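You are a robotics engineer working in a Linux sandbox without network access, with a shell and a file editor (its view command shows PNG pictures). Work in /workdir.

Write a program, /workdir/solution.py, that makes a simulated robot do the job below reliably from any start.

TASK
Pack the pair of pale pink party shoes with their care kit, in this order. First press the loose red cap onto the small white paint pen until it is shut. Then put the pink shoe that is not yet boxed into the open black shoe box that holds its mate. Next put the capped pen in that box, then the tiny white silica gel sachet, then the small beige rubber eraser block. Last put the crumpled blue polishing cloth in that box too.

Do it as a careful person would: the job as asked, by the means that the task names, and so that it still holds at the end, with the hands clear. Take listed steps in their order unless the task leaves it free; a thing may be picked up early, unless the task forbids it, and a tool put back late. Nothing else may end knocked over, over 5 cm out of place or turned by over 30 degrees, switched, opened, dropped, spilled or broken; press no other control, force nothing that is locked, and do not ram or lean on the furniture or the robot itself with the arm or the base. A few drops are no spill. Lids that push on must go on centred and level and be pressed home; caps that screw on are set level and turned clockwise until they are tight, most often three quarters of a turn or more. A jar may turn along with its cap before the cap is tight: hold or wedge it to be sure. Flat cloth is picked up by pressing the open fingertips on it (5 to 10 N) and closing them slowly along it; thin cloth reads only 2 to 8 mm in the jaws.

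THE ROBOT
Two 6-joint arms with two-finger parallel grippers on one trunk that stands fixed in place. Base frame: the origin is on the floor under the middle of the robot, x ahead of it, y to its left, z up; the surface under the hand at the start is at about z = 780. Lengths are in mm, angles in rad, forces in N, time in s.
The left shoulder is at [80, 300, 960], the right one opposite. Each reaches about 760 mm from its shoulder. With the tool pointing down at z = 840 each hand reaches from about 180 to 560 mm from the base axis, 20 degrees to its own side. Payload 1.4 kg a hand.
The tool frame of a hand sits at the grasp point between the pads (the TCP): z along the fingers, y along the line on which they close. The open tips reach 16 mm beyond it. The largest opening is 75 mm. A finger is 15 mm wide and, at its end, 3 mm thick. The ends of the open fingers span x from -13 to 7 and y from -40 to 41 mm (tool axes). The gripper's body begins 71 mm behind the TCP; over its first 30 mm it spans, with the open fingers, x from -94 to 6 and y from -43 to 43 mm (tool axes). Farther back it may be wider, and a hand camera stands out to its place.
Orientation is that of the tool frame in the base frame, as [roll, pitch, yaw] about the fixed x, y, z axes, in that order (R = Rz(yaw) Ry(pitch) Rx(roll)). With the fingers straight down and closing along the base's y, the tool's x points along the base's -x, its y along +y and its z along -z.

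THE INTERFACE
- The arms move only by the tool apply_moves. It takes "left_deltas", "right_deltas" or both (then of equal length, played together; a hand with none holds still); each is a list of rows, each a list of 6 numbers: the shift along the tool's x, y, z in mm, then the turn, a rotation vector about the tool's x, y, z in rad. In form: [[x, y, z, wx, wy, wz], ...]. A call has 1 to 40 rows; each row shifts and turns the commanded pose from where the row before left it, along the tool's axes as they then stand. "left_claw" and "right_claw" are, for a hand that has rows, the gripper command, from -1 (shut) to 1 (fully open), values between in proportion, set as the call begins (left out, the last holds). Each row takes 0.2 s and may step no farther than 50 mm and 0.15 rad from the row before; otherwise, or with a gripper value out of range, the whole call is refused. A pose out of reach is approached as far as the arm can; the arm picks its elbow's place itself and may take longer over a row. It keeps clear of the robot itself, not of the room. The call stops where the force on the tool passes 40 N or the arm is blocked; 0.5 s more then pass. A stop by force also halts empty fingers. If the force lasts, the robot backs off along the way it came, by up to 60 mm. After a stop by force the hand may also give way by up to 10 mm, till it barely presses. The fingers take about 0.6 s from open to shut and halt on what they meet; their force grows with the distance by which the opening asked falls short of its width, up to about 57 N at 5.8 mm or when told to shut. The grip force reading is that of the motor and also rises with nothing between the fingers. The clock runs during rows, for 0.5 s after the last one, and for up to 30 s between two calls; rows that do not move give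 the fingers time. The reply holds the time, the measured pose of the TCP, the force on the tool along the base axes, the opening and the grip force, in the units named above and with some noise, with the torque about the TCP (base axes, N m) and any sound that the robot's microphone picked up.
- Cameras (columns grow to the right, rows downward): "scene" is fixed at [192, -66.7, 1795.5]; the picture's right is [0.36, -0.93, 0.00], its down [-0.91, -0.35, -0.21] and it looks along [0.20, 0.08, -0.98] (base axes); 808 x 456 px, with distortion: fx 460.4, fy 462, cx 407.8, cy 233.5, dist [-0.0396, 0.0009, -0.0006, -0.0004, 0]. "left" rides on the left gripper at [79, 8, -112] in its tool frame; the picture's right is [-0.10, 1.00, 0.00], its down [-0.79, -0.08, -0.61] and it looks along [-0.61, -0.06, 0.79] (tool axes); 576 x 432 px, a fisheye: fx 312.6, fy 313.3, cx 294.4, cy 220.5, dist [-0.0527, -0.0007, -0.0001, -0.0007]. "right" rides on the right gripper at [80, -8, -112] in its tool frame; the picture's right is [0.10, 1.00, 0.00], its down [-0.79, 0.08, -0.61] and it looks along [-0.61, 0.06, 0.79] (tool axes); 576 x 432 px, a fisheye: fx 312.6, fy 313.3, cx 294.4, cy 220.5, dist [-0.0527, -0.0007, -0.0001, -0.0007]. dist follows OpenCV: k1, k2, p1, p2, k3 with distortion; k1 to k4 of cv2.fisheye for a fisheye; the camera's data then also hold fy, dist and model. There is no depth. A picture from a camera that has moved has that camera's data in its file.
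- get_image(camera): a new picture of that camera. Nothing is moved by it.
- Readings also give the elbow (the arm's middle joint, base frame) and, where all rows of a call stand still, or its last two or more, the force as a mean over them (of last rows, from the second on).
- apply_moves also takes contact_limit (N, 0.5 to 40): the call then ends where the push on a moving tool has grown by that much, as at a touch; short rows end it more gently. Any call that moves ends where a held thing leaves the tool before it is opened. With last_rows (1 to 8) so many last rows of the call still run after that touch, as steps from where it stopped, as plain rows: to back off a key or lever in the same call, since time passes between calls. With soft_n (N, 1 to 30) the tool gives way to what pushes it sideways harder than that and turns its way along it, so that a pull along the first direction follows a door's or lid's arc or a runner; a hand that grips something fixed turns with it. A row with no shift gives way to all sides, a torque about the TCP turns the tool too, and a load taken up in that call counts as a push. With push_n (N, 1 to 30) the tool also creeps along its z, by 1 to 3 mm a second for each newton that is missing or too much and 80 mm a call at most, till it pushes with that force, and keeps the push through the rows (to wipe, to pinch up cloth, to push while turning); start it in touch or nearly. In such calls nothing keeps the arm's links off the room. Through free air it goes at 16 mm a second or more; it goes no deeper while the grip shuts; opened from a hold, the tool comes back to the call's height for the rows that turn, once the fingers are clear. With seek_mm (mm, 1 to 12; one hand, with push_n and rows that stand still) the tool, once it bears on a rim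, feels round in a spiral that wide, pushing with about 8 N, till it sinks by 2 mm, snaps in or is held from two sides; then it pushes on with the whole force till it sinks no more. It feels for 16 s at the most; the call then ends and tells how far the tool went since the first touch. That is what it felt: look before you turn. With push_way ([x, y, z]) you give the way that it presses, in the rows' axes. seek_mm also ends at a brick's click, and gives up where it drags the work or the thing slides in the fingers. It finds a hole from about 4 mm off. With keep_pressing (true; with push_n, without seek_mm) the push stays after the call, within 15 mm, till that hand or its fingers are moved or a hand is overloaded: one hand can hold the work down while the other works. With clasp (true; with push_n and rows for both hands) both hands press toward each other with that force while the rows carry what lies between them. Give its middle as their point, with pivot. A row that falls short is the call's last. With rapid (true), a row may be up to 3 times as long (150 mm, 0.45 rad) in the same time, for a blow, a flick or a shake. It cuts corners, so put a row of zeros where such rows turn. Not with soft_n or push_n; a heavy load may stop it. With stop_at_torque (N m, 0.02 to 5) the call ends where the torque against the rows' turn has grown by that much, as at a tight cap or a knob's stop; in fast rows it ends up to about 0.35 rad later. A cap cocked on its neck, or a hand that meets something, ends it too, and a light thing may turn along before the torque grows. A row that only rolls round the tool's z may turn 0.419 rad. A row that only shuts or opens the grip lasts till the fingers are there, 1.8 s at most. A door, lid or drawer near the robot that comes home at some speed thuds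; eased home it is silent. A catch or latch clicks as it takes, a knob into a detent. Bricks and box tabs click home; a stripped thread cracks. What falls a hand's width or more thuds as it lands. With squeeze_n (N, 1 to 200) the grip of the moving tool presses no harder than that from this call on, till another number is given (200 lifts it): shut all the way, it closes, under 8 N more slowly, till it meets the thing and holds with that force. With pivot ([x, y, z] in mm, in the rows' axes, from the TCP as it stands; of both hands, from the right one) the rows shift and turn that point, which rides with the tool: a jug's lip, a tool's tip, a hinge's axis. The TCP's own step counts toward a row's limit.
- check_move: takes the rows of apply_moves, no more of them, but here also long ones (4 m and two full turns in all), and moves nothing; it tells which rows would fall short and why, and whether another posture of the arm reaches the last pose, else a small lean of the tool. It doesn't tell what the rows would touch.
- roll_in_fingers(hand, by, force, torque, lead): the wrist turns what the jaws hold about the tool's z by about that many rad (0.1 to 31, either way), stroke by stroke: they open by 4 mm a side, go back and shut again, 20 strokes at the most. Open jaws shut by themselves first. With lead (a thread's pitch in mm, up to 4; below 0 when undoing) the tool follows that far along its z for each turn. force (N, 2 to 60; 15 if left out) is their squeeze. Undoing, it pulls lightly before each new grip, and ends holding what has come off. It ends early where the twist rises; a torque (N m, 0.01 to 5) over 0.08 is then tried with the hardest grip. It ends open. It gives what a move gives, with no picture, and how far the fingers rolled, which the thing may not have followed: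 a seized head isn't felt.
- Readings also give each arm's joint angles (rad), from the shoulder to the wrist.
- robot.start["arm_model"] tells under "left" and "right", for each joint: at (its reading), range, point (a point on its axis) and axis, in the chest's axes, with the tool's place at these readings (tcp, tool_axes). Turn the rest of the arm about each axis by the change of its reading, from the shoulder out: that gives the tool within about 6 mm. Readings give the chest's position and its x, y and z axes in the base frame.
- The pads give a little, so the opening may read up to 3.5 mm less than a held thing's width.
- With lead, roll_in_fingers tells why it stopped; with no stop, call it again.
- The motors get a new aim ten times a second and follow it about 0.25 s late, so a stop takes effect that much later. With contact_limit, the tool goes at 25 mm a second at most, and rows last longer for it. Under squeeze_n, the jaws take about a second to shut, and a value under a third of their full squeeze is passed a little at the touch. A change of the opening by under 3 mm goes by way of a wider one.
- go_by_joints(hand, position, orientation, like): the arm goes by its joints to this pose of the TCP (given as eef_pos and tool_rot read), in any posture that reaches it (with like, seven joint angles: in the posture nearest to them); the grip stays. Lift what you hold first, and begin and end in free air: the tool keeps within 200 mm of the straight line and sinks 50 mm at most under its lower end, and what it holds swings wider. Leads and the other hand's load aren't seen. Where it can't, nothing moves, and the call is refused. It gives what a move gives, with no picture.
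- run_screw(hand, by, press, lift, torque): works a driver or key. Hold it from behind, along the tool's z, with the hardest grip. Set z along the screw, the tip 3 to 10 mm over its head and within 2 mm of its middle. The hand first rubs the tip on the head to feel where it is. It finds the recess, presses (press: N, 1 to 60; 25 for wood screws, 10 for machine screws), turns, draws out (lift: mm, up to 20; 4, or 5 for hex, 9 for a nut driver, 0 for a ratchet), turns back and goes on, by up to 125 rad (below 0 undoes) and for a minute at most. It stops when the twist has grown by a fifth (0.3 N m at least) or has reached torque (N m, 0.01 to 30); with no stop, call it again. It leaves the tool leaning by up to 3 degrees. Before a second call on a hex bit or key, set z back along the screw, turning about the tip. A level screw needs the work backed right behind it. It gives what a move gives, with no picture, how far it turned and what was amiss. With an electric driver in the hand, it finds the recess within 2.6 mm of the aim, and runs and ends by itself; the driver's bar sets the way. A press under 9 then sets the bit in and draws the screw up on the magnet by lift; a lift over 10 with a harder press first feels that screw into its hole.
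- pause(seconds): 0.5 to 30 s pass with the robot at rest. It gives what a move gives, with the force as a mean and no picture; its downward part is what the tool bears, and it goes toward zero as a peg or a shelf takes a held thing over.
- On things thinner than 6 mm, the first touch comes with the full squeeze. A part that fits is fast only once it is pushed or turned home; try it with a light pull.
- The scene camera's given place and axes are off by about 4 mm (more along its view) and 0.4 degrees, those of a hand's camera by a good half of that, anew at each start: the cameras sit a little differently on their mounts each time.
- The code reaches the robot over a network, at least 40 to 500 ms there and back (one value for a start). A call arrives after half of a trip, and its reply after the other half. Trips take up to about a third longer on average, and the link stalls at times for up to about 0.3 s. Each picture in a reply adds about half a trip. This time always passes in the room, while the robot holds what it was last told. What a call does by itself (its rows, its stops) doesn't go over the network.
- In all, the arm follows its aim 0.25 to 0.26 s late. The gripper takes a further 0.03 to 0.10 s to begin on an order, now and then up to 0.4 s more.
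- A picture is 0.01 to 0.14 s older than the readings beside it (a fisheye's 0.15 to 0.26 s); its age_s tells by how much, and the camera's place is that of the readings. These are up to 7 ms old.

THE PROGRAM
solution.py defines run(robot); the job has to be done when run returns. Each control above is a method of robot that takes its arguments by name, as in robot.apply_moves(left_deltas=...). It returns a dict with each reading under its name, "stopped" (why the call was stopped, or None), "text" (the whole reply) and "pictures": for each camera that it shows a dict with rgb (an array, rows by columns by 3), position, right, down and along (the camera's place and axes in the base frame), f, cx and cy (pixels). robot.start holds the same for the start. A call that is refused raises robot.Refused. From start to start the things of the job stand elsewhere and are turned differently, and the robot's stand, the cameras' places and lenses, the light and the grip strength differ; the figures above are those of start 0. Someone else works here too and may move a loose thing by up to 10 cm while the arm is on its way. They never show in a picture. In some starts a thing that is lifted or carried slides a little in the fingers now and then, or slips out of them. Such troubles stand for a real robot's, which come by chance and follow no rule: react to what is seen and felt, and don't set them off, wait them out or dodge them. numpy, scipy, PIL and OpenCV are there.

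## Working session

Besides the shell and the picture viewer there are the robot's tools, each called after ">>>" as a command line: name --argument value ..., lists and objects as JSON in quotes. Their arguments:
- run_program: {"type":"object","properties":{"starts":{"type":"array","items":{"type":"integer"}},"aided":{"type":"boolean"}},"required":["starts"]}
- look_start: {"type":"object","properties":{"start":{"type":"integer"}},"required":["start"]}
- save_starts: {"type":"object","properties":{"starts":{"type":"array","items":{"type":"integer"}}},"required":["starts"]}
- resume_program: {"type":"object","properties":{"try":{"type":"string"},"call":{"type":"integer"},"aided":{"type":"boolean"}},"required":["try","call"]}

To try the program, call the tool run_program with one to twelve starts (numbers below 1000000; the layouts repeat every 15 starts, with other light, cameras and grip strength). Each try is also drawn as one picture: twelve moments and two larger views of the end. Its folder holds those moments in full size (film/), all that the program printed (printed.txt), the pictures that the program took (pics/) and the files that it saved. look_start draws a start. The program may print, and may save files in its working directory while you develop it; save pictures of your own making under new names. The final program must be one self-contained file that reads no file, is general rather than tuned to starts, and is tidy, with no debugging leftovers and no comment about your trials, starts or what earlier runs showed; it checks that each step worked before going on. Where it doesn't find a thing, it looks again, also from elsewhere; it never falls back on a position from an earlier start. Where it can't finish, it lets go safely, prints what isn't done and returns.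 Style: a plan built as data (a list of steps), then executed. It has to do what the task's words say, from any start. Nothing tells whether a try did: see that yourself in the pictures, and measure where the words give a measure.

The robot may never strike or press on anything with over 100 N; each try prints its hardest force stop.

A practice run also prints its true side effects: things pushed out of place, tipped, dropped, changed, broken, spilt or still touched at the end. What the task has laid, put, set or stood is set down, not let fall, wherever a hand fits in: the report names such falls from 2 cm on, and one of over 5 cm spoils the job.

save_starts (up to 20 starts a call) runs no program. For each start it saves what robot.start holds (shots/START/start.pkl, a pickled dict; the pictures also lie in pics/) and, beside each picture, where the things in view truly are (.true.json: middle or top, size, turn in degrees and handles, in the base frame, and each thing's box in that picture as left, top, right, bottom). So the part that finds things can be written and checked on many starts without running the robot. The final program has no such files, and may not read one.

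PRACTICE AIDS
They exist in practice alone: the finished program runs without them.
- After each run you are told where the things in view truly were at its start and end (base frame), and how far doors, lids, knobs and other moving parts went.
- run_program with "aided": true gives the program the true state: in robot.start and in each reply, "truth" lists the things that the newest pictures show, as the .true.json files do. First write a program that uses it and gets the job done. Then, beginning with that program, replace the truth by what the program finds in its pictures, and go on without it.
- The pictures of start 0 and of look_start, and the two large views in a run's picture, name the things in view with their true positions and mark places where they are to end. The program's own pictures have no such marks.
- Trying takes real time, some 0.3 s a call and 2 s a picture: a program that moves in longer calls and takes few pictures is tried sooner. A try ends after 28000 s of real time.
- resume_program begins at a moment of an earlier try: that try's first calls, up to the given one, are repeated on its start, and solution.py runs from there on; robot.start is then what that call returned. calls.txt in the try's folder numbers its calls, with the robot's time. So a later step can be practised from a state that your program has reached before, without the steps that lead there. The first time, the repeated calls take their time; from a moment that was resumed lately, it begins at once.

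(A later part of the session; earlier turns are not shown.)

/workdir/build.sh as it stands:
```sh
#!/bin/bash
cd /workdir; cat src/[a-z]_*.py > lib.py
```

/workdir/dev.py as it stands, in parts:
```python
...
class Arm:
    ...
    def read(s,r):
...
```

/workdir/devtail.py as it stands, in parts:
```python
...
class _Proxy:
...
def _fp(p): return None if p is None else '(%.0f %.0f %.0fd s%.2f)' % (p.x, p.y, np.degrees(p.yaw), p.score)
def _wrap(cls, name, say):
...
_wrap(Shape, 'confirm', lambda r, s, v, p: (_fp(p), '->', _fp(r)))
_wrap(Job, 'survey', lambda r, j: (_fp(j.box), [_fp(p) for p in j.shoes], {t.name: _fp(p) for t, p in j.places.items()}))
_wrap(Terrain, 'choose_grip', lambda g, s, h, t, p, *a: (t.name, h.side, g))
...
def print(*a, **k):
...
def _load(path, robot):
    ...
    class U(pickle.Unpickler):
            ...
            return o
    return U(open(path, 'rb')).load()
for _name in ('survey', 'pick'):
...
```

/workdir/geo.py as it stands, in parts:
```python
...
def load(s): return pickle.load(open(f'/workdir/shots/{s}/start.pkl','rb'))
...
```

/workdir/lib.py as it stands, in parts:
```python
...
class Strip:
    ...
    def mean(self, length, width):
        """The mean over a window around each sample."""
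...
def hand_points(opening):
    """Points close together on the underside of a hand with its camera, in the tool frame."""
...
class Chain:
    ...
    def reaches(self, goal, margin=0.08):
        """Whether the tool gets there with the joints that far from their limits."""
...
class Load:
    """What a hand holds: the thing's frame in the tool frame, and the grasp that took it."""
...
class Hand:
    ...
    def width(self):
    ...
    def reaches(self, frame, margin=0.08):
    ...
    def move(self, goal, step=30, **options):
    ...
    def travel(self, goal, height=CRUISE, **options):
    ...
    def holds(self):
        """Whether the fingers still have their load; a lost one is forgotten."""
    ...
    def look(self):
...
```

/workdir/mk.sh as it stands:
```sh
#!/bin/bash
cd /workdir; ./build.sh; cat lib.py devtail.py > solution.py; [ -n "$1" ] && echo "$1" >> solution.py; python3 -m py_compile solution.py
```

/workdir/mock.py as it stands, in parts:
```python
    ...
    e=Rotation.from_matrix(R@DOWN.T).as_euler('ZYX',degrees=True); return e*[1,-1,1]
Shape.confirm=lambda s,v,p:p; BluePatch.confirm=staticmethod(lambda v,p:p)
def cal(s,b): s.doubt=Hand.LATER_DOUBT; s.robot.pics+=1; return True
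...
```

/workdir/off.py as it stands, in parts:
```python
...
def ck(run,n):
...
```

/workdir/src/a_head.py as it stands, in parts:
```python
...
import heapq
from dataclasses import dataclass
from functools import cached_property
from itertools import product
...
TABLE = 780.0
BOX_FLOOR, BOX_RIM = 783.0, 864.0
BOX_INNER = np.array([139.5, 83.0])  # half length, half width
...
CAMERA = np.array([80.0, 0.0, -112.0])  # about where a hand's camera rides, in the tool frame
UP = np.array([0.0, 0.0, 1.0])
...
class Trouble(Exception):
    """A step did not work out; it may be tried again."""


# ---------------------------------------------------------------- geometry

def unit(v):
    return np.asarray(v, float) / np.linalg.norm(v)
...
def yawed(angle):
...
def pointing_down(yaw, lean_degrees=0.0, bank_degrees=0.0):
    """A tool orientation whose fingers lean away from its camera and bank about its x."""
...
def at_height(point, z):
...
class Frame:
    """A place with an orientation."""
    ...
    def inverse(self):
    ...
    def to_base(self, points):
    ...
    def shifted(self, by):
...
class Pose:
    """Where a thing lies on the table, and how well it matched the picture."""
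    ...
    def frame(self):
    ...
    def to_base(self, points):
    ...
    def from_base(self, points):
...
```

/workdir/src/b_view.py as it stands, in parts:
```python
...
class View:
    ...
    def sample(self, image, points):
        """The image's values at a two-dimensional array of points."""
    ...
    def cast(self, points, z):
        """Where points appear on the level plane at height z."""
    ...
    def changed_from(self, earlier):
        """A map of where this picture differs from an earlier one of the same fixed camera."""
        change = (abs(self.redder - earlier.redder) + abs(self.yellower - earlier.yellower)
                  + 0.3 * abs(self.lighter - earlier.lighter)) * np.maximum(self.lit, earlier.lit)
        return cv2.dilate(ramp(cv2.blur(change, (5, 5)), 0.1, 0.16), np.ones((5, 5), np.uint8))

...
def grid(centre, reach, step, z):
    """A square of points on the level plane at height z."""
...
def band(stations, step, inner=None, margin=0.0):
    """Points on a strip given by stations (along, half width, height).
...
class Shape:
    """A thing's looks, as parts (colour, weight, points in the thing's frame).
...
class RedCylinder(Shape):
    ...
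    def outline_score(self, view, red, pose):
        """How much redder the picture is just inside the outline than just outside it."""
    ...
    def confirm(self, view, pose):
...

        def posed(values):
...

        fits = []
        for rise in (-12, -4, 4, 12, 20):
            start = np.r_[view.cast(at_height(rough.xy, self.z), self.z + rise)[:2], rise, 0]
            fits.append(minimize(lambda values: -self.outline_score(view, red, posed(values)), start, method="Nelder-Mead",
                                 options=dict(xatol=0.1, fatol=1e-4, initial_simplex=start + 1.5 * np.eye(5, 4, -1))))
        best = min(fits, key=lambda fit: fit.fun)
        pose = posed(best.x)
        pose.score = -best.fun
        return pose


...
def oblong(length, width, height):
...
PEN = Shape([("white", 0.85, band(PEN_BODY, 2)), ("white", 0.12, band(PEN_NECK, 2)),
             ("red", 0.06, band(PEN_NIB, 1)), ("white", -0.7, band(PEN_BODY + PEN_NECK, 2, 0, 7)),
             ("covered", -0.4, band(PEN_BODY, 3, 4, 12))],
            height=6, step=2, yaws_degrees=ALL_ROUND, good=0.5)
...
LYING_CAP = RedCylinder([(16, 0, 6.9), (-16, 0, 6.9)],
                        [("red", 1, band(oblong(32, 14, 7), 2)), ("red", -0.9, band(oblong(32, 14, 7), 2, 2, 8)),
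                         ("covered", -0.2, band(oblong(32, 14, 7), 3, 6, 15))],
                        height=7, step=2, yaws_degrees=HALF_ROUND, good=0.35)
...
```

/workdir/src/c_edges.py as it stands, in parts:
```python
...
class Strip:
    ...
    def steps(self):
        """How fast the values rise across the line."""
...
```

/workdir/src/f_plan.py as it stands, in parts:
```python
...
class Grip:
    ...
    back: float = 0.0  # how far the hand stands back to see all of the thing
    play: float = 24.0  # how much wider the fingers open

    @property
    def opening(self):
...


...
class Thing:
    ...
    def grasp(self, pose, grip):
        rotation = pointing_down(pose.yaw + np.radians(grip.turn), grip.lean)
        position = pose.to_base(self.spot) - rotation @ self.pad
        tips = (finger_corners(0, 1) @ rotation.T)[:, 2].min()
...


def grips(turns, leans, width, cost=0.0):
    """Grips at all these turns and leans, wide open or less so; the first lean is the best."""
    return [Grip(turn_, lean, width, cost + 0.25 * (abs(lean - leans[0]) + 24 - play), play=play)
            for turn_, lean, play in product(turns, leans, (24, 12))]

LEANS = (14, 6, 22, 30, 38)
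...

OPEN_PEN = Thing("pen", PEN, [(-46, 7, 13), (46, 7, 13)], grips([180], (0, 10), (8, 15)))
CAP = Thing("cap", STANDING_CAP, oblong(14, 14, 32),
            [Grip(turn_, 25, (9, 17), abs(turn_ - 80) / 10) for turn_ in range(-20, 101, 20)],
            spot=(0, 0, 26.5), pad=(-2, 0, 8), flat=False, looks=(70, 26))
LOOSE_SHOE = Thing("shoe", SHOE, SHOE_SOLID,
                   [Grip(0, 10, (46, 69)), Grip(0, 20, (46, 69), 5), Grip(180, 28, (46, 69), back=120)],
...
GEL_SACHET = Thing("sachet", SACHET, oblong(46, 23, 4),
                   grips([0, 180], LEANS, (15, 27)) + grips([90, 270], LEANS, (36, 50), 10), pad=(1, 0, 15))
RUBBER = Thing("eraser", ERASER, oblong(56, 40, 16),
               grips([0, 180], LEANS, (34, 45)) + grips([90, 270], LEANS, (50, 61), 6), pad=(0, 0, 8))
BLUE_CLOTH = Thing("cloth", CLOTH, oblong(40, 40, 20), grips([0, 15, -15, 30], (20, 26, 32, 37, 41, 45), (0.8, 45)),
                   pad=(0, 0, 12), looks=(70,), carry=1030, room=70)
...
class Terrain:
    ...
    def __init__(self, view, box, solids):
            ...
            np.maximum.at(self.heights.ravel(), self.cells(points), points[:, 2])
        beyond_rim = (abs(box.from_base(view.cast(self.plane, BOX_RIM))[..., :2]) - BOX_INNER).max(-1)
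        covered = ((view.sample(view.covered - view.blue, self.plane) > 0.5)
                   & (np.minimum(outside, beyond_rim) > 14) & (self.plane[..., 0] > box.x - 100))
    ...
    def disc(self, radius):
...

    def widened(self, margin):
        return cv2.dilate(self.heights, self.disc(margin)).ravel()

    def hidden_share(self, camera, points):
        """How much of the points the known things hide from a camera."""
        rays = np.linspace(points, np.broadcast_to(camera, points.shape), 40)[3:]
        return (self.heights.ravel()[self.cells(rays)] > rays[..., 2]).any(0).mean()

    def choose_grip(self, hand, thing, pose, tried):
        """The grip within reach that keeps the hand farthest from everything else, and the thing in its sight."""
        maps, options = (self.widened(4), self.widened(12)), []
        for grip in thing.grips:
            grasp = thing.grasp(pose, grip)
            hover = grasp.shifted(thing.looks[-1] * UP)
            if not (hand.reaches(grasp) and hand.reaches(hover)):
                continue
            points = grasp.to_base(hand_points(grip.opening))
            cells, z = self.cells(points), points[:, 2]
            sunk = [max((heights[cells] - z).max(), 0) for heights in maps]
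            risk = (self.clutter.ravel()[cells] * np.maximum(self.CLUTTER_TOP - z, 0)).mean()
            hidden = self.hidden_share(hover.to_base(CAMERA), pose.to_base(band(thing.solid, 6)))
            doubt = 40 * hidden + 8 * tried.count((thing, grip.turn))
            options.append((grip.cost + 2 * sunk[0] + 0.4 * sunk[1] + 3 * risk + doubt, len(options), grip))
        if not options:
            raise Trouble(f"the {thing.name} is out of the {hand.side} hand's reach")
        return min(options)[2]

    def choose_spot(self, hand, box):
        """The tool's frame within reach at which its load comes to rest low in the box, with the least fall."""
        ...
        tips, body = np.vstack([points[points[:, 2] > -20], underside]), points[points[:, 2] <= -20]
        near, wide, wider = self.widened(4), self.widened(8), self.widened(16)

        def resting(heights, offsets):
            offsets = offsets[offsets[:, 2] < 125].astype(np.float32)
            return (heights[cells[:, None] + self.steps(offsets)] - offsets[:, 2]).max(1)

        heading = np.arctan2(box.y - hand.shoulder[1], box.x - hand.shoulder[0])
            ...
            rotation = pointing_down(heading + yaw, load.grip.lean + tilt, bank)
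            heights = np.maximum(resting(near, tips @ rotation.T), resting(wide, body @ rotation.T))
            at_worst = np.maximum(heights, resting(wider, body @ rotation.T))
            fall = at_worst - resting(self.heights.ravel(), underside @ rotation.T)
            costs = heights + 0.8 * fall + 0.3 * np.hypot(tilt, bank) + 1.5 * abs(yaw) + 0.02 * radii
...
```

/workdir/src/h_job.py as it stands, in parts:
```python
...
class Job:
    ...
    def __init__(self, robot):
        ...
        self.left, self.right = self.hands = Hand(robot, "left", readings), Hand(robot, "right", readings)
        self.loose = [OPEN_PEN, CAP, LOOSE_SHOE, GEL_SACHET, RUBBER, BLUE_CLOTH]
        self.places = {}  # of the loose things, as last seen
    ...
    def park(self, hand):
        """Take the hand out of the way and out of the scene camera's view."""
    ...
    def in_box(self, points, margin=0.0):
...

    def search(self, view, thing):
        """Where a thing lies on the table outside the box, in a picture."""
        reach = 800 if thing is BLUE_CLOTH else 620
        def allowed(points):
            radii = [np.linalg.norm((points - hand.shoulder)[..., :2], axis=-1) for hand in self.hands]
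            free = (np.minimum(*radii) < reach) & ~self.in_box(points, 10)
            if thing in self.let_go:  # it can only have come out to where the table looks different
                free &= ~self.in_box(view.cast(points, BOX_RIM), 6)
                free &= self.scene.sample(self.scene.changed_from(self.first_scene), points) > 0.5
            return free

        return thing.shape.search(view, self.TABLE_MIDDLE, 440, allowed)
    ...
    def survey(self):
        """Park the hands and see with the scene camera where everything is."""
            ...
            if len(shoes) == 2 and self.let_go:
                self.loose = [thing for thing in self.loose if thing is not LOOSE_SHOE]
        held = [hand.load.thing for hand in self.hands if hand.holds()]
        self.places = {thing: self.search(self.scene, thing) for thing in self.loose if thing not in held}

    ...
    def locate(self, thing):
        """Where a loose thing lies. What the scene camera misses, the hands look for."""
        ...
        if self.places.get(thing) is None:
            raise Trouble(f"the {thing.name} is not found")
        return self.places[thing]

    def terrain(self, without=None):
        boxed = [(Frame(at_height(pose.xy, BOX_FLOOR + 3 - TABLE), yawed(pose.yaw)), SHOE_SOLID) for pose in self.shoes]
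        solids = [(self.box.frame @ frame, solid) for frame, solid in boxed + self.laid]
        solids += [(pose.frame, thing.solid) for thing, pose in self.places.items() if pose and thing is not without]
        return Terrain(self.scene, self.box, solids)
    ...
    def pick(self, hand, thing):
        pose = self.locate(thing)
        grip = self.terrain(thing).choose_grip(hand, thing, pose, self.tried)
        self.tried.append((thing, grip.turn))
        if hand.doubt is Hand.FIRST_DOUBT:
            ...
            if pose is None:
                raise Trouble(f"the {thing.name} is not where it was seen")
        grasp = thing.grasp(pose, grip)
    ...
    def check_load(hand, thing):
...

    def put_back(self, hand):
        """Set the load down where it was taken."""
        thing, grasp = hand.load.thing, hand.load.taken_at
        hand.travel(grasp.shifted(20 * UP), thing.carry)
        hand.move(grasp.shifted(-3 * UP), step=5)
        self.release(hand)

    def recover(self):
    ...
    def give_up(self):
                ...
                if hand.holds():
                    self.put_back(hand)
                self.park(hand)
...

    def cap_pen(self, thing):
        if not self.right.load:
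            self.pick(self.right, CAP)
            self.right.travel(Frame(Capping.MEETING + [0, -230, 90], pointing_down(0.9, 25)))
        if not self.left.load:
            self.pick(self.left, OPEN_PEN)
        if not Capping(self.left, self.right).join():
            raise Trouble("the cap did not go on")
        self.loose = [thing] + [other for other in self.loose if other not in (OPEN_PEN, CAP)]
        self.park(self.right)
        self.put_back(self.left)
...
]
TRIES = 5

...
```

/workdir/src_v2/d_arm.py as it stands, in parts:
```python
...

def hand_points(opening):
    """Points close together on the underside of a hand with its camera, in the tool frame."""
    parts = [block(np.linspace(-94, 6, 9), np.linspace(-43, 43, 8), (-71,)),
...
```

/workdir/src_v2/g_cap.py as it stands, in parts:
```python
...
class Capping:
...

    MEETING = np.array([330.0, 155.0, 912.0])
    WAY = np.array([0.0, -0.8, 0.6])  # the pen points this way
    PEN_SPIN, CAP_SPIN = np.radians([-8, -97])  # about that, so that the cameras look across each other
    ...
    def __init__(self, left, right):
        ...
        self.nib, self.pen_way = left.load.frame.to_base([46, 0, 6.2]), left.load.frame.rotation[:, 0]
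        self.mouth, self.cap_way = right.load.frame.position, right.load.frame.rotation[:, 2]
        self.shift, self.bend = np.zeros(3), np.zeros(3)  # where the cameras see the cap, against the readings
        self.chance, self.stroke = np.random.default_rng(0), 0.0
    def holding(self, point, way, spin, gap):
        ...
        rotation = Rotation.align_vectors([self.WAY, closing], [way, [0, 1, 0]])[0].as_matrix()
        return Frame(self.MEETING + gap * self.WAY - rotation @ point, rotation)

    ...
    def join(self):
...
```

```bash
cd /workdir; cp -r src src_v3; python3 - <<'EOF'
import re
def sub(path, old, new, count=1):
    s=open(path).read(); assert s.count(old)>=1, (path, old); open(path,'w').write(s.replace(old,new,count))
sub('src/a_head.py','''    """A step did not work out; it may be tried again."""
''','''    """A step did not work out; it may be tried again."""


class Unseen(Trouble):
    """A thing is not to be seen where it was looked for."""
''')
sub('src/b_view.py','''        fits = []
        for rise in (-12, -4, 4, 12, 20):
            start = np.r_[view.cast(at_height(rough.xy, self.z), self.z + rise)[:2], rise, 0]
            fits.append(minimize(lambda values: -self.outline_score(view, red, posed(values)), start, method="Nelder-Mead",
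                                 options=dict(xatol=0.1, fatol=1e-4, initial_simplex=start + 1.5 * np.eye(5, 4, -1))))
        best = min(fits, key=lambda fit: fit.fun)
        pose = posed(best.x)
        pose.score = -best.fun
        return pose
''','''        def fit_from(rise):
            start = np.r_[view.cast(at_height(rough.xy, self.z), self.z + rise)[:2], rise, 0]
            options = dict(xatol=0.1, fatol=1e-4, initial_simplex=start + 1.5 * np.eye(5, 4, -1))
            return minimize(lambda values: -self.outline_score(view, red, posed(values)), start,
                            method="Nelder-Mead", options=options)

        best = min(map(fit_from, (-12, -4, 4, 12, 20)), key=lambda fit: fit.fun)
        return replace(posed(best.x), score=-best.fun)
''')
sub('src/a_head.py','from dataclasses import dataclass','from dataclasses import dataclass, replace')
# grips
sub('src/f_plan.py','''    play: float = 24.0  # how much wider the fingers open
''','''    play: float = 24.0  # how much wider the fingers open
    ahead: float = 0.0  # how much farther than usual the thing sticks out toward the camera
''')
sub('src/f_plan.py','position = pose.to_base(self.spot) - rotation @ self.pad','position = pose.to_base(self.spot) - rotation @ np.add(self.pad, [grip.ahead, 0, 0])')
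sub('src/f_plan.py','''def grips(turns, leans, width, cost=0.0):''','''def grips(turns, leans, width, cost=0.0, ahead=0.0):''')
sub('src/f_plan.py','''play=play)
            for turn_''','''play=play, ahead=ahead)
            for turn_''')
sub('src/f_plan.py','''OPEN_PEN = Thing("pen", PEN, [(-46, 7, 13), (46, 7, 13)], grips([180], (0, 10), (8, 15)))
''','''OPEN_PEN = Thing("pen", PEN, [(-46, 7, 13), (46, 7, 13)],
                 grips([180], (0, 10), (8, 15)) + grips([0, 180], LEANS, (8, 15), 60))
''')
sub('src/f_plan.py','''LOOSE_SHOE = Thing(''','''FALLEN_CAP = Thing("cap", LYING_CAP, oblong(32, 14, 14),
                   grips([180], (0,), (9, 17), ahead=7) + grips([0, 180], LEANS, (9, 17), 12, ahead=4)
                   + grips([90, 270], LEANS, (26, 35), 25))
LOOSE_SHOE = Thing(''')
sub('src/f_plan.py','''    def choose_grip(self, hand, thing, pose, tried):
        """The grip within reach that keeps the hand farthest from everything else, and the thing in its sight."""
        maps, options = (self.widened(4), self.widened(12)), []
        for grip in thing.grips:
            grasp = thing.grasp(pose, grip)
            hover = grasp.shifted(thing.looks[-1] * UP)
            if not (hand.reaches(grasp) and hand.reaches(hover)):
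                continue
            points = grasp.to_base(hand_points(grip.opening))
            cells, z = self.cells(points), points[:, 2]
            sunk = [max((heights[cells] - z).max(), 0) for heights in maps]
            risk = (self.clutter.ravel()[cells] * np.maximum(self.CLUTTER_TOP - z, 0)).mean()
            hidden = self.hidden_share(hover.to_base(CAMERA), pose.to_base(band(thing.solid, 6)))
            doubt = 40 * hidden + 8 * tried.count((thing, grip.turn))
            options.append((grip.cost + 2 * sunk[0] + 0.4 * sunk[1] + 3 * risk + doubt, len(options), grip))
        if not options:
            raise Trouble(f"the {thing.name} is out of the {hand.side} hand's reach")
        return min(options)[2]
''','''    def crowding(self, frame, opening):
        """How badly a hand at this frame would get in among other things."""
        points = frame.to_base(hand_points(opening))
        cells, z = self.cells(points), points[:, 2]
        sunk = [max((self.widened[margin][cells] - z).max(), 0) for margin in (4, 12)]
        risk = (self.clutter.ravel()[cells] * np.maximum(self.CLUTTER_TOP - z, 0)).mean()
        return 2 * sunk[0] + 0.4 * sunk[1] + 3 * risk

    def choose_grip(self, hand, thing, pose, tried):
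        """The grip within reach that keeps the hand farthest from everything else, and the thing in its sight."""
        options = []
        for grip in thing.grips:
            grasp = thing.grasp(pose, grip)
            hover = grasp.shifted(thing.looks[-1] * UP)
            if hand.reaches(grasp) and hand.reaches(hover):
                hidden = self.hidden_share(hover.to_base(CAMERA), pose.to_base(band(thing.solid, 6)))
                doubt = 40 * hidden + 8 * tried.count((thing, grip.turn))
                options.append((grip.cost + self.crowding(grasp, grip.opening) + doubt, len(options), grip))
        if not options:
            raise Trouble(f"the {thing.name} is out of the {hand.side} hand's reach")
        return min(options)[2]

    def choose_lay(self, hand, taker):
        """A pose on the bare table for the hand's load, from which the taker can take it by its first grip."""
        thing, options = hand.load.thing, []
        room = np.minimum(cv2.distanceTransform(self.bare, cv2.DIST_L2, 5) * self.CELL, 80)[::5, ::5]
        spots = self.plane[::5, ::5]
        near = np.maximum(*(np.linalg.norm((spots - h.shoulder)[..., :2], axis=-1) for h in (hand, taker))) < 560
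        for (x, y, _), free in zip(spots[near], room[near]):
            for yaw in np.radians(range(0, 360, 30)) if free > 40 else ():
                pose = Pose(x, y, yaw)
                frames = pose.frame @ hand.load.frame.inverse, thing.grasp(pose, thing.grips[0])
                ends = room_at = min(self.room_at(pose, thing), free)
                options.append((sum(self.crowding(frame, 50) for frame in frames) - 0.3 * ends, pose, frames))
        for _, pose, frames in sorted(options, key=lambda option: option[0]):
            if all(h.reaches(frame.shifted(height * UP), 0.2) for h, frame in zip((hand, taker), frames)
                   for height in (0, 70)):
                return pose
        raise Trouble(f"there is no room to lay the {thing.name} down")
''')
EOF
python3 - <<'EOF'
import sys; sys.path.insert(0,'/workdir')
import os; os.chdir('/workdir')
from off import *
ims=[]
for run,n in (('022_start39',23),('021_start27',26)):
    j=ck(run,n); v=j.scene; plane=grid([450,0],400,2,TABLE)
    a=v.sample(v.rgb,plane)[::-1,::-1]; c=v.sample(v.covered,plane)[::-1,::-1]
    ims.append(np.hstack([a,np.dstack([c*255]*3)]))
cv2.imwrite('view/a.png',np.vstack(ims)[...,::-1].astype(np.uint8))
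EOF
```

```text
(no output)
```

View /workdir/view/a.png

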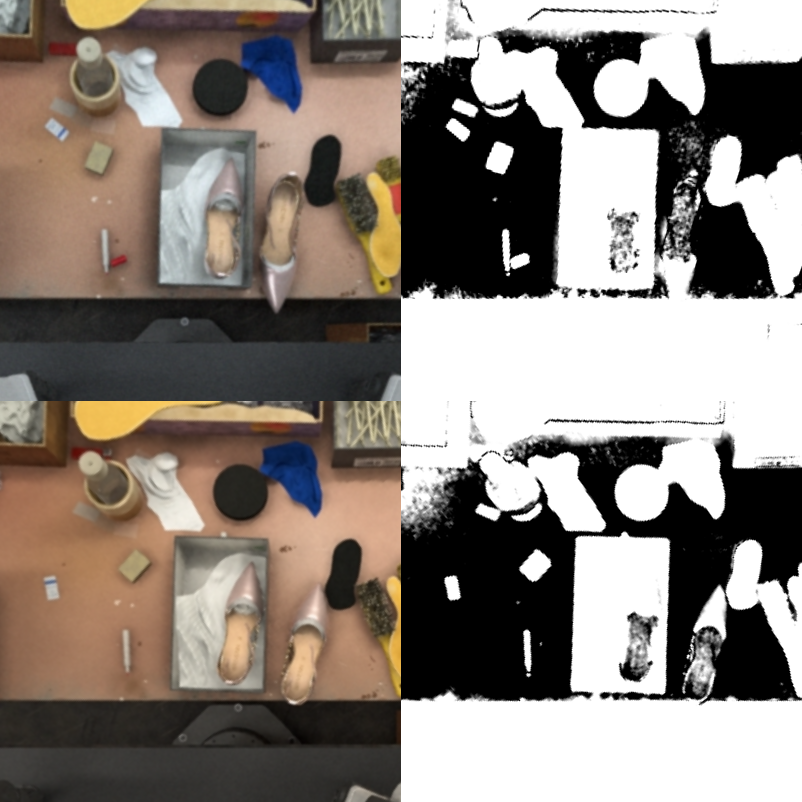

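```bash
cd /workdir; python3 - <<'EOF'
import re
def sub(path, old, new, count=1):
    s=open(path).read(); assert s.count(old)>=1, (path, old); open(path,'w').write(s.replace(old,new,count))
s=open('src/f_plan.py').read()
a=s.index('    def choose_lay('); b=s.index('    def choose_spot(')
s=s[:a]+'''    def choose_lay(self, hand, taker):
        """A pose on the bare table for the hand's load, from which the taker can take it by its first grip."""
        thing, options = hand.load.thing, []
        room = cv2.distanceTransform(self.bare.astype(np.uint8), cv2.DIST_L2, 5).ravel() * self.CELL
        spots = self.plane[::8, ::8].reshape(-1, 3)
        radii = np.maximum(*(np.linalg.norm(spots - at_height(h.shoulder, TABLE), axis=1) for h in (hand, taker)))
        for spot, yaw in product(spots[(radii < 580) & (room[self.cells(spots)] > 35)], range(0, 360, 30)):
            pose = Pose(*spot[:2], np.radians(yaw))
            frames = pose.frame @ hand.load.frame.inverse, thing.grasp(pose, thing.grips[0])
            free = min(room[self.cells(pose.to_base(band(thing.solid, 6)))].min(), 60)
            options.append((sum(self.crowding(frame, 50) for frame in frames) - 0.5 * free, pose, frames))
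        for _, pose, frames in sorted(options, key=lambda option: option[0]):
            if all(h.reaches(frame.shifted(height * UP), 0.25)
                   for (h, frame), height in product(zip((hand, taker), frames), (0, 70))):
                return pose
        raise Trouble(f"there is no room to lay the {thing.name} down")

'''+s[b:]
open('src/f_plan.py','w').write(s)
sub('src/f_plan.py','''        beyond_rim = (abs(box.from_base(view.cast(self.plane, BOX_RIM))[..., :2]) - BOX_INNER).max(-1)
''','''        self.widened = {margin: cv2.dilate(self.heights, self.disc(margin)).ravel() for margin in (0, 4, 8, 12, 16)}
        self.bare = (view.sample(view.covered, self.plane) < 0.5) & (self.heights == TABLE)
        beyond_rim = (abs(box.from_base(view.cast(self.plane, BOX_RIM))[..., :2]) - BOX_INNER).max(-1)
''')
sub('src/f_plan.py','''    def widened(self, margin):
        return cv2.dilate(self.heights, self.disc(margin)).ravel()

''','')
sub('src/f_plan.py','(self.heights.ravel()[self.cells(rays)]','(self.widened[0][self.cells(rays)]')
sub('src/f_plan.py','''        near, wide, wider = self.widened(4), self.widened(8), self.widened(16)

        def resting(heights, offsets):
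            offsets = offsets[offsets[:, 2] < 125].astype(np.float32)
            return (heights[cells[:, None] + self.steps(offsets)] - offsets[:, 2]).max(1)
''','''
        def resting(margin, offsets):
            offsets = offsets[offsets[:, 2] < 125].astype(np.float32)
            return (self.widened[margin][cells[:, None] + self.steps(offsets)] - offsets[:, 2]).max(1)
''')
sub('src/f_plan.py','resting(near, tips','resting(4, tips'); sub('src/f_plan.py','resting(wide, body','resting(8, body'); sub('src/f_plan.py','resting(wider, body','resting(16, body'); sub('src/f_plan.py','resting(self.heights.ravel(), under','resting(0, under')
# capping
sub('src/g_cap.py','''    MEETING = np.array([330.0, 155.0, 912.0])
''','''    MEETINGS = {CAP: np.array([330.0, 155.0, 912.0]), FALLEN_CAP: np.array([440.0, 130.0, 970.0])}
    MOUTHS = {CAP: ((0, 0, 0), (0, 0, 1)), FALLEN_CAP: ((16, 0, 6.9), (-1, 0, 0))}  # middle, and the way in
''')
sub('src/g_cap.py','''        self.mouth, self.cap_way = right.load.frame.position, right.load.frame.rotation[:, 2]
''','''        self.meeting, (mouth, way) = self.MEETINGS[right.load.thing], self.MOUTHS[right.load.thing]
        self.mouth, self.cap_way = right.load.frame.to_base(mouth), right.load.frame.rotation @ way
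''')
sub('src/g_cap.py','Frame(self.MEETING + gap','Frame(self.meeting + gap')
# job
sub('src/h_job.py','self.loose = [OPEN_PEN, CAP, LOOSE_SHOE, GEL_SACHET, RUBBER, BLUE_CLOTH]','self.loose = {OPEN_PEN, CAP, LOOSE_SHOE, GEL_SACHET, RUBBER, BLUE_CLOTH}')
sub('src/h_job.py','''            free = (np.minimum(*radii) < reach) & ~self.in_box(points, 10)
            if thing in self.let_go:  # it can only have come out to where the table looks different
                free &= ~self.in_box(view.cast(points, BOX_RIM), 6)
                free &= self.scene.sample(self.scene.changed_from(self.first_scene), points) > 0.5
            return free
''','''            near = np.minimum(*radii) < reach
            if thing is FALLEN_CAP:
                return near & (self.changed(points) | self.in_box(points, 40))
            if thing in self.let_go:
                near &= self.changed(points) & ~self.in_box(view.cast(points, BOX_RIM), 6)
            return near & ~self.in_box(points, 10)
''')
sub('src/h_job.py','''    def search(self, view, thing):
        """Where a thing lies on the table outside the box, in a picture."""''','''    def changed(self, points):
        """Where the table no longer looks as it did at first; a fallen thing can only lie there, or hidden."""
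        return self.scene.sample(self.scene.changed_from(self.first_scene), points) > 0.5

    def search(self, view, thing):
        """Where a loose thing lies, in a picture."""''')
sub('src/h_job.py','self.loose = [thing for thing in self.loose if thing is not LOOSE_SHOE]','self.loose.discard(LOOSE_SHOE)')
sub('src/h_job.py','''        held = [hand.load.thing for hand in self.hands if hand.holds()]
        self.places = {thing: self.search(self.scene, thing) for thing in self.loose if thing not in held}''','''        held = [hand.load.thing.name for hand in self.hands if hand.holds()]
        self.places = {thing: self.search(self.scene, thing) for thing in self.loose if thing.name not in held}''')
sub('src/h_job.py','raise Trouble(f"the {thing.name} is not found")','raise Unseen(f"the {thing.name} is not found")')
sub('src/h_job.py','raise Trouble(f"the {thing.name} is not where it was seen")','raise Unseen(f"the {thing.name} is not where it was seen")')
sub('src/h_job.py','''    def terrain(self, without=None):''','''    def terrain(self, without=""):''')
sub('src/h_job.py','if pose and thing is not without]','if pose and thing.name != without]')
sub('src/h_job.py','self.terrain(thing).choose_grip','self.terrain(thing.name).choose_grip')
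sub('src/h_job.py','''    def put_back(self, hand):
        """Set the load down where it was taken."""
        thing, grasp = hand.load.thing, hand.load.taken_at
        hand.travel(grasp.shifted(20 * UP), thing.carry)
        hand.move(grasp.shifted(-3 * UP), step=5)
        self.release(hand)
''','''    def put_down(self, hand, grasp=None):
        """Set the load down on the table: where it was taken, if no other frame of the hand is given."""
        grasp = grasp or hand.load.taken_at
        hand.travel(grasp.shifted(20 * UP), hand.load.thing.carry)
        hand.move(grasp.shifted(-3 * UP), step=5)
        self.release(hand)

    def lay_out(self, hand, taker):
        """Lay the load down in the open, turned so as to suit the taker."""
        thing = hand.load.thing
        pose = self.terrain(thing.name).choose_lay(hand, taker)
        self.put_down(hand, pose.frame @ hand.load.frame.inverse)
        self.places[thing] = pose
''')
s=open('src/h_job.py').read().replace('self.put_back(','self.put_down('); open('src/h_job.py','w').write(s)
sub('src/h_job.py','''    def cap_pen(self, thing):
        if not self.right.load:
            self.pick(self.right, CAP)
            self.right.travel(Frame(Capping.MEETING + [0, -230, 90], pointing_down(0.9, 25)))
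        if not self.left.load:
            self.pick(self.left, OPEN_PEN)
        if not Capping(self.left, self.right).join():
            raise Trouble("the cap did not go on")
        self.loose = [thing] + [other for other in self.loose if other not in (OPEN_PEN, CAP)]
''','''    def nearest_hand(self, thing):
        pose = self.locate(thing)
        return min((hand for hand in self.hands if not hand.load),
                   key=lambda hand: np.linalg.norm(pose.xy - hand.shoulder[:2]))

    def take_lying(self, taker, thing):
        """Take the open pen or the fallen cap with its open end toward the camera, laying it out anew if need be."""
        hand = self.nearest_hand(thing)
        for _ in range(4):
            if hand is not taker:
                self.park(taker)
            self.pick(hand, thing)
            if thing is FALLEN_CAP:
                hand.load.frame = mouth_forward(hand.look(), hand.frame, hand.load.frame)
            if hand is taker and hand.load.grip.cost < 10 and hand.load.frame.rotation[0, 0] > 0.9:
                return
            self.lay_out(hand, taker)
            if hand is not taker:
                self.park(hand)
            hand = taker
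        raise Trouble(f"the {thing.name} could not be taken the right way round")

    def take_cap(self):
        """Take the cap with the right hand, whether it still stands or has fallen over."""
        forms = sorted(self.loose & {CAP, FALLEN_CAP}, key=lambda cap: (not self.places.get(cap), cap is not CAP))
        self.loose.add(FALLEN_CAP)
        for cap in forms:
            with contextlib.suppress(Unseen):
                return self.pick(self.right, CAP) if cap is CAP else self.take_lying(self.right, cap)
            self.park(self.left)
        raise Trouble("the cap is not to be seen")

    def cap_pen(self, thing):
        if not self.right.load:
            if self.left.load:
                self.lay_out(self.left, self.left)
                self.survey()
            self.take_cap()
            self.right.travel(Frame(np.array([330, -75, 1000.0]), pointing_down(0.9, 25)))
            self.check_load(self.right, CAP)
        if not self.left.load:
            self.take_lying(self.left, OPEN_PEN)
        if not Capping(self.left, self.right).join():
            raise Trouble("the cap did not go on")
        self.loose = self.loose - {OPEN_PEN, CAP, FALLEN_CAP} | {thing}
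''')
sub('src/h_job.py','''        pose = self.locate(thing)
        hand = min(self.hands, key=lambda hand: np.linalg.norm(pose.xy - hand.shoulder[:2]))
        self.pick(hand, thing)''','''        hand = self.nearest_hand(thing)
        self.pick(hand, thing)''')
sub('src/h_job.py','TRIES = 5','TRIES = 6')
open('src/c_edges.py','a').write('''

def mouth_forward(view, tool, cap):
    """The frame in the tool of a cap taken lying, turned so that its x points to the mouth.

    The end toward the camera is the mouth if it looks darker than the cap's side.
    """
    return cap
''')
sub('devtail.py',"    return U(open(path, 'rb')).load()","    job = U(open(path, 'rb')).load(); job.loose = set(job.loose); return job")
sub('devtail.py',"_wrap(Job, 'survey'","_wrap(RedCylinder, 'confirm', lambda r, s, v, p: (_fp(r), r and 'rise %.1f' % r.rise)); _wrap(Terrain, 'choose_lay', lambda r, *a: (_fp(r),))\n_wrap(Job, 'survey'")
sub('mock.py','Shape.confirm=lambda s,v,p:p;','RedCylinder.confirm=Shape.confirm=lambda s,v,p:p;')
EOF
./build.sh; cat > t19.py <<'EOF'
from off import *
import time
j=ck('022_start39',23); j.loose=set(j.loose)
print({t.name:p for t,p in j.places.items()})
p=j.search(j.scene,FALLEN_CAP); print(p); j.places[FALLEN_CAP]=p
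T=j.terrain('cap')
for h in j.hands:
    g=T.choose_grip(h,FALLEN_CAP,p,[]); f=FALLEN_CAP.grasp(p,g); print(h.side,g,T.crowding(f,g.opening))
    for flip in (0,np.pi):
        h.load=Load(FALLEN_CAP,g,f.inverse@p.frame@Frame(np.zeros(3),yawed(flip)),f); t=time.time()
        try: print(T.choose_lay(h,j.right),time.time()-t)
        except Trouble as e: print(e)
j=ck('021_start27',26); print(j.search(j.scene,FALLEN_CAP))
p=Pose(410,39,0); T=j.terrain('cap')
for h in j.hands:
    g=T.choose_grip(h,FALLEN_CAP,p,[]); f=FALLEN_CAP.grasp(p,g); print(h.side,g,T.crowding(f,g.opening))
EOF
python3 t19.py; ./lg.sh 022_start39 0 30; ./lg.sh 021_start27 12 28
```

```text
{'pen': Pose(x=np.float64(345.5), y=np.float64(189.5), yaw=np.float64(-3.097472966972493), score=0.7659379243850708, rise=0.0), 'cap': Pose(x=np.float64(330.25), y=np.float64(154.25), yaw=np.float64(0.0), score=0.8895026445388794, rise=0.0), 'shoe': Pose(x=np.float64(346.875), y=np.float64(-150.0), yaw=np.float64(3.1153775211730643), score=0.6931180357933044, rise=0.0), 'sachet': Pose(x=np.float64(590.5), y=np.float64(286.0), yaw=np.float64(0.9040204414985453), score=0.7940703630447388, rise=0.0), 'eraser': Pose(x=np.float64(530.75), y=np.float64(201.375), yaw=np.float64(2.7105668996573575), score=0.8382838368415833, rise=0.0), 'cloth': Pose(x=np.float64(660.0), y=np.float64(-176.0), yaw=0, score=1, rise=0.0)}
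Pose(x=np.float64(328.0), y=np.float64(163.25), yaw=np.float64(1.9619916096508483), score=0.8768887519836426, rise=0.0)
left Grip(turn=180, lean=0, width=(9, 17), cost=3.0, back=0.0, play=12, ahead=7) 7.2
Pose(x=np.float64(-62.0), y=np.float64(160.0), yaw=np.float64(0.0), score=0.0, rise=0.0) 1.281848669052124
Pose(x=np.float64(-126.0), y=np.float64(32.0), yaw=np.float64(4.71238898038469), score=0.0, rise=0.0) 0.4958658218383789
right Grip(turn=0, lean=22, width=(9, 17), cost=17.0, back=0.0, play=12, ahead=4) 19.961802197522683
Pose(x=np.float64(-62.0), y=np.float64(192.0), yaw=np.float64(3.141592653589793), score=0.0, rise=0.0) 1.3909766674041748
Pose(x=np.float64(-126.0), y=np.float64(32.0), yaw=np.float64(4.71238898038469), score=0.0, rise=0.0) 0.6654038429260254
Pose(x=np.float64(428.0), y=np.float64(-437.5), yaw=np.float64(1.8457820093156192), score=0.5400592088699341, rise=0.0)
left Grip(turn=0, lean=14, width=(9, 17), cost=12.0, back=0.0, play=24, ahead=4) 47.6
right Grip(turn=0, lean=14, width=(9, 17), cost=12.0, back=0.0, play=24, ahead=4) 47.6
 0 0.0 T pen [345 188 786 -88 90] 
 0 0.0 T shoe [344 -153 834 88 0] 
 0 0.0 T box [411 -7 783 -92 0] 
 0 0.0 T sachet [585 283 781 -39 0] 
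 0 0.0 T eraser [525 199 788 -23 0] 
 0 0.0 T cloth [700 -157 788 0 0] ([[763, -151, 799], [702, -78, 803], [617, -189, 781], [664, -202, 791]], 810.0)
 0 0.0 T cap [310 171 796 -90 0] 
 3 4.7 move r [396.4 -302. 939.6] lag [-2.3 -0.2 -5.4] [0. 1.1 -0.1] w 74.9
 4 7.1 travel r [282. -400.3 1011.1] lag [2. -0.3 1.1] [-0.1 -0.1 0.2] w 74.9
 5 8.7 move l [396.7 299.8 937.8] lag [-2.7 0.1 -7.2] [0.1 0.9 -0.1] w 74.9
 6 11.3 travel l [282.8 400.8 1008.6] lag [2.8 0.8 -1.4] [0.3 -0.3 -0.2] w 74.9
 7 11.3 survey (413 -5 -2d s1.10) ['(-3 -37 -6d s0.00)'] {'pen': '(352 191 -178d s0.78)', 'cap': '(316 174 0d s1.09)', 'shoe': '(348 -151 178d s0.69)', 'sachet': '(590 28
 7 11.3 choose_grip cap right G(100, lean=25, width=(9, 17)
 8 17.6 T mate [403 -45 838 -97 0] 
 8 17.6 travel r [351.6 -168.5 956.2] lag [-1.8 -0.2 1.2] [0.3 0.3 0.1] w 74.9
 9 17.6 calibrate r True [353. -173. 955.5] [1.4 -4.5 -0.7] [2.9 0. -2.5]
 10 23.5 travel r [318.8 166.6 877.8] lag [2.1 -2.8 -5.1] [-0.8 0.1 -0.3] w 74.9
 11 26.0 place r [315.9 168.3 882.4] lag [-0.8 -1.1 -0.5] [-0.4 -0.1 -0.2] w 74.9
 12 26.0 confirm (316 174 0d s1.09) -> (297 195 0d s0.89)
 13 29.0 place r [296.9 187. 835.4] lag [-1. -2.7 -3.5] [-0.5 0.1 0.] w 74.9
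 14 29.0 confirm (297 195 0d s0.89) -> (299 194 0d s0.85)
 15 31.9 T pen [345 186 786 92 90] 
 15 31.9 place r [302.6 192.3 820.1] lag [2.7 3.1 7.2] [1. -0.9 0.1] w 41.0
 16 34.2 T pen [339 186 786 93 90] 
 16 34.2 T cap [320 152 788 -161 88] 
 17 35.2 T cap [324 162 786 -159 90] 
 17 35.2 >> press the cap onto the pen: the cap is not in the fingers, which read 0.0 mm
 20 40.7 move r [298.1 180.5 946.2] lag [1.7 -1.5 1.2] [0.3 -0.2 0.3] w 12.0
 21 46.4 travel r [282.8 -400.4 1008.6] lag [2.8 -0.4 -1.4] [0.2 0. 0.2] w 12.0
 22 47.4 move l [281.3 400.2 1008.3] lag [1.3 0.2 -1.7] [0.3 -0.1 -0.1] w 74.9
 23 47.4 survey (413 -5 -2d s1.11) ['(-1 -36 -6d s0.00)'] {'pen': '(346 190 -177d s0.77)', 'cap': '(330 154 0d s0.89)', 'shoe': '(347 -150 178d s0.69)', 'sachet': '(590 2
 23 47.4 choose_grip cap right G(40, lean=25, width=(9, 17)
 24 56.0 travel r [325.7 150.6 888.3] lag [-0.6 -0.3 5.4] [0.3 -0.1 0.3] w 74.9
 25 58.5 place r [325.3 150.3 885.5] lag [-1. -0.6 2.6] [0.1 0. 0.1] w 74.9
 26 58.5 confirm (330 154 0d s0.89) -> None
 26 58.5 >> press the cap onto the pen: the cap is not where it was seen
 29 63.3 move r [325.1 150.2 946.8] lag [-1.2 -0.7 1.8] [0.4 -0. 0.3] w 74.9
 30 69.0 travel r [282.3 -401.6 1008.7] lag [2.3 -1.6 -1.3] [-0.5 0.2 0.2] w 74.9
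 12 29.4 confirm (312 128 0d s0.94) -> (291 146 0d s0.91)
 13 33.3 place r [291.7 140.4 837.5] lag [-0.2 -0.4 -1.5] [-0.3 0.2 -0.2] w 75.0
 14 33.3 confirm (291 146 0d s0.91) -> (292 145 0d s0.87)
 15 36.8 place r [293. 142.8 818.1] lag [0.1 2.7 5.1] [0.4 -0.3 0.1] w 41.0
 18 44.1 T cap [308 116 817 -89 3] 
 18 44.1 move r [292.4 138.1 838.5] lag [-0.5 -2. -9.5] [-0.8 0.4 -0.1] w 10.4
 19 46.4 T cap [410 39 787 94 90] 
 19 46.4 !! apply_moves stopped in row 7 (right hand): the held thing left the tool; the commanded pose is now the measured one ['heard: thud', 'stopped in row 7 (right h
 19 46.4 >> press the cap onto the pen: a move was stopped: stopped in row 7 (right hand): the held thing left the tool; the commanded pose is now the measured one
 22 51.3 move r [309.8 111.3 960.1] lag [-1.5 1. 0.3] [0. 0. 0.2] w 12.0
 23 56.9 travel r [283.7 -397.7 1009.8] lag [3.7 2.3 -0.2] [-0. 0.4 0.8] w 12.0
 25 59.3 move l [283.6 400.2 1008.1] lag [3.6 0.2 -1.9] [0.2 0.4 -0.2] w 75.0
 26 59.3 survey (408 -52 -2d s0.99) ['(-2 -32 -8d s0.00)'] {'pen': '(346 146 -177d s0.76)', 'cap': None, 'shoe': '(368 -213 -12d s0.59)', 'sachet': '(476 296 10d s0.78)',
 27 66.7 travel l [347. 124. 997.7] lag [2.4 0.8 -2.3] [-0.2 0.5 -0.1] w 75.0
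```

```bash
cd /workdir; python3 - <<'EOF'
def sub(path, old, new, count=1):
    s=open(path).read(); assert s.count(old)>=1, (path, old); open(path,'w').write(s.replace(old,new,count))
sub('src/f_plan.py','''    def crowding(self, frame, opening):
        """How badly a hand at this frame would get in among other things."""
        points = frame.to_base(hand_points(opening))
        cells, z = self.cells(points), points[:, 2]
        sunk = [max((self.widened[margin][cells] - z).max(), 0) for margin in (4, 12)]
        risk = (self.clutter.ravel()[cells] * np.maximum(self.CLUTTER_TOP - z, 0)).mean()
        return 2 * sunk[0] + 0.4 * sunk[1] + 3 * risk
''','''    def crowding(self, frame, grip):
        """How badly a hand at this frame would get in among other things, as its fingers open and shut."""
        points = frame.to_base(np.vstack([hand_points(grip.opening), hand_points(grip.width[0])]))
        cells, z = self.cells(points), points[:, 2]
        sunk = {margin: np.maximum(self.widened[margin][cells] - z, 0) for margin in (0, 4, 12)}
        risk = (self.clutter.ravel()[cells] * np.maximum(self.CLUTTER_TOP - z, 0)).mean()
        return 40 * sunk[0].mean() + 2 * sunk[4].max() + 0.4 * sunk[12].max() + 3 * risk
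''')
sub('src/f_plan.py','self.crowding(grasp, grip.opening)','self.crowding(grasp, grip)')
sub('src/f_plan.py','self.crowding(frame, 50)','self.crowding(frame, thing.grips[0])')
sub('src/f_plan.py','''self.bare = (view.sample(view.covered, self.plane) < 0.5) & (self.heights == TABLE)''','''self.bare = (view.sample(1 - view.covered, self.plane) > 0.5) & (self.heights == TABLE)''')
sub('src/d_arm.py','def hand_points(opening):','@cache\ndef hand_points(opening):')
sub('src/a_head.py','from functools import cached_property','from functools import cache, cached_property')
EOF
./build.sh; sed -i 's/T.crowding(f,g.opening)/T.crowding(f,g)/; s/Pose(410,39,0)/Pose(407,45,0)/' t19.py; cat >> t19.py <<'EOF'
v=j.scene; c=v.changed_from(j.first_scene)
cv2.imwrite('view/a.png',np.vstack([v.rgb[...,::-1],np.dstack([c*255]*3)]).astype(np.uint8))
EOF
python3 t19.py | tail -n +2; python3 --version
```

```text
Pose(x=np.float64(328.0), y=np.float64(163.25), yaw=np.float64(1.9619916096508483), score=0.8768887519836426, rise=0.0)
left Grip(turn=180, lean=0, width=(9, 17), cost=3.0, back=0.0, play=12, ahead=7) 7.2
there is no room to lay the cap down
there is no room to lay the cap down
right Grip(turn=0, lean=14, width=(9, 17), cost=15.0, back=0.0, play=12, ahead=4) 24.61006020595508
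Pose(x=np.float64(322.0), y=np.float64(-256.0), yaw=np.float64(4.71238898038469), score=0.0, rise=0.0) 0.10331153869628906
Pose(x=np.float64(322.0), y=np.float64(-256.0), yaw=np.float64(4.1887902047863905), score=0.0, rise=0.0) 0.07306361198425293
Pose(x=np.float64(428.0), y=np.float64(-437.5), yaw=np.float64(1.8457820093156192), score=0.5400592088699341, rise=0.0)
left Grip(turn=0, lean=14, width=(9, 17), cost=12.0, back=0.0, play=24, ahead=4) 274.4923525362493
right Grip(turn=0, lean=14, width=(9, 17), cost=12.0, back=0.0, play=24, ahead=4) 274.4923525362493
Python 3.13.15
```

View /workdir/view/a.png

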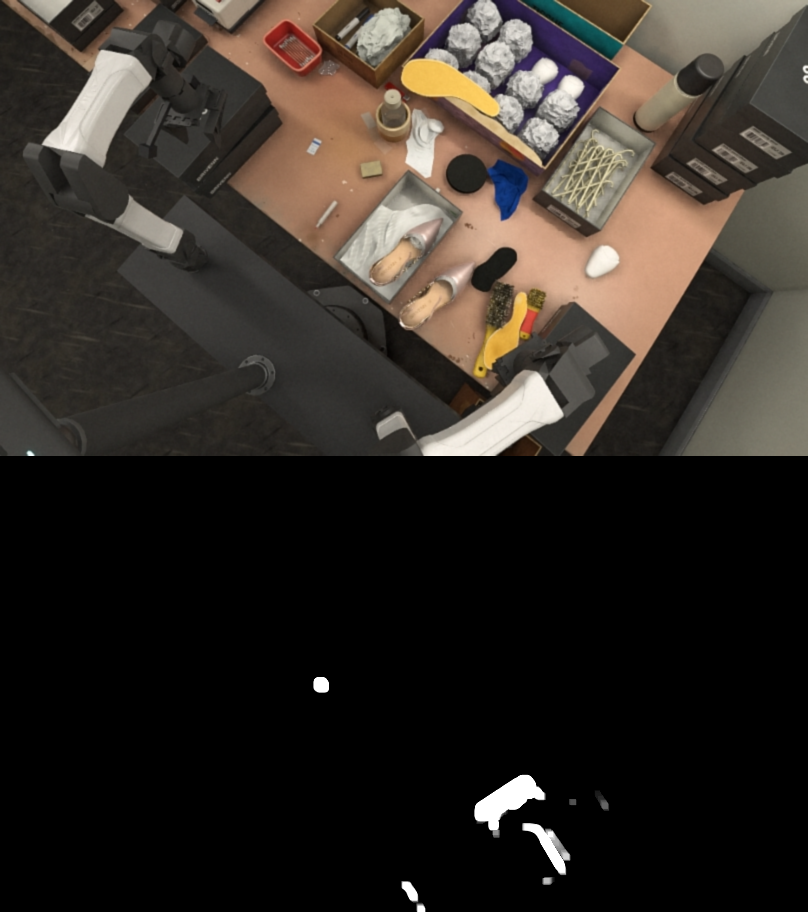

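```bash
cd /workdir; sed -i 's/ \* np.maximum(self.lit, earlier.lit)/ * earlier.lit/' src/b_view.py; ./build.sh; cat > t20.py <<'EOF'
from off import *
j=ck('022_start39',23)
for h in (j.right,):
  for z in (796,836,866):
    for m in (0.08,0.15,0.25):
      out=[]
      for yaw in (-1.5,0,1.5):
        r=max(r for r in range(300,700,10) if h.reaches(Frame(at_height(h.shoulder+r*np.array([.5,.866,0]),z),pointing_down(1.047+yaw)),m)); out.append(r)
      print(z,m,out)
j=ck('021_start27',26); print(j.search(j.scene,FALLEN_CAP))
p=Pose(407,45,0); T=j.terrain('cap'); h=j.left; thing=FALLEN_CAP
for g in thing.grips:
    if g.play==24:
        f=thing.grasp(p,g); hv=f.shifted(30*UP)
        print(g.turn,g.lean,h.reaches(f),h.reaches(hv),'%.0f'%T.crowding(f,g),'%.2f'%T.hidden_share(hv.to_base(CAMERA),p.to_base(band(thing.solid,6))))
EOF
python3 t20.py
```

```text
796 0.08 [520, 480, 520]
796 0.15 [520, 480, 520]
796 0.25 [520, 480, 520]
836 0.08 [510, 470, 510]
836 0.15 [510, 470, 510]
836 0.25 [510, 470, 510]
866 0.08 [500, 460, 500]
866 0.15 [500, 460, 500]
866 0.25 [490, 450, 490]
Pose(x=np.float64(428.0), y=np.float64(-437.5), yaw=np.float64(1.8457820093156192), score=0.5400592088699341, rise=0.0)
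180 0 False False 295 0.00
0 14 True True 274 0.00
0 6 True True 276 0.00
0 22 True True 275 0.00
0 30 True True 292 0.00
0 38 True True 308 0.00
180 14 False False 277 0.00
180 6 False False 283 0.00
180 22 False False 279 0.00
180 30 False False 289 0.00
180 38 False False 312 0.00
90 14 False False 355 1.00
90 6 False False 403 1.00
90 22 False False 373 1.00
90 30 False False 322 1.00
90 38 False False 344 1.00
270 14 True True 299 0.00
270 6 True True 343 0.00
270 22 True True 394 0.00
270 30 True True 398 0.00
270 38 True True 301 0.00
```

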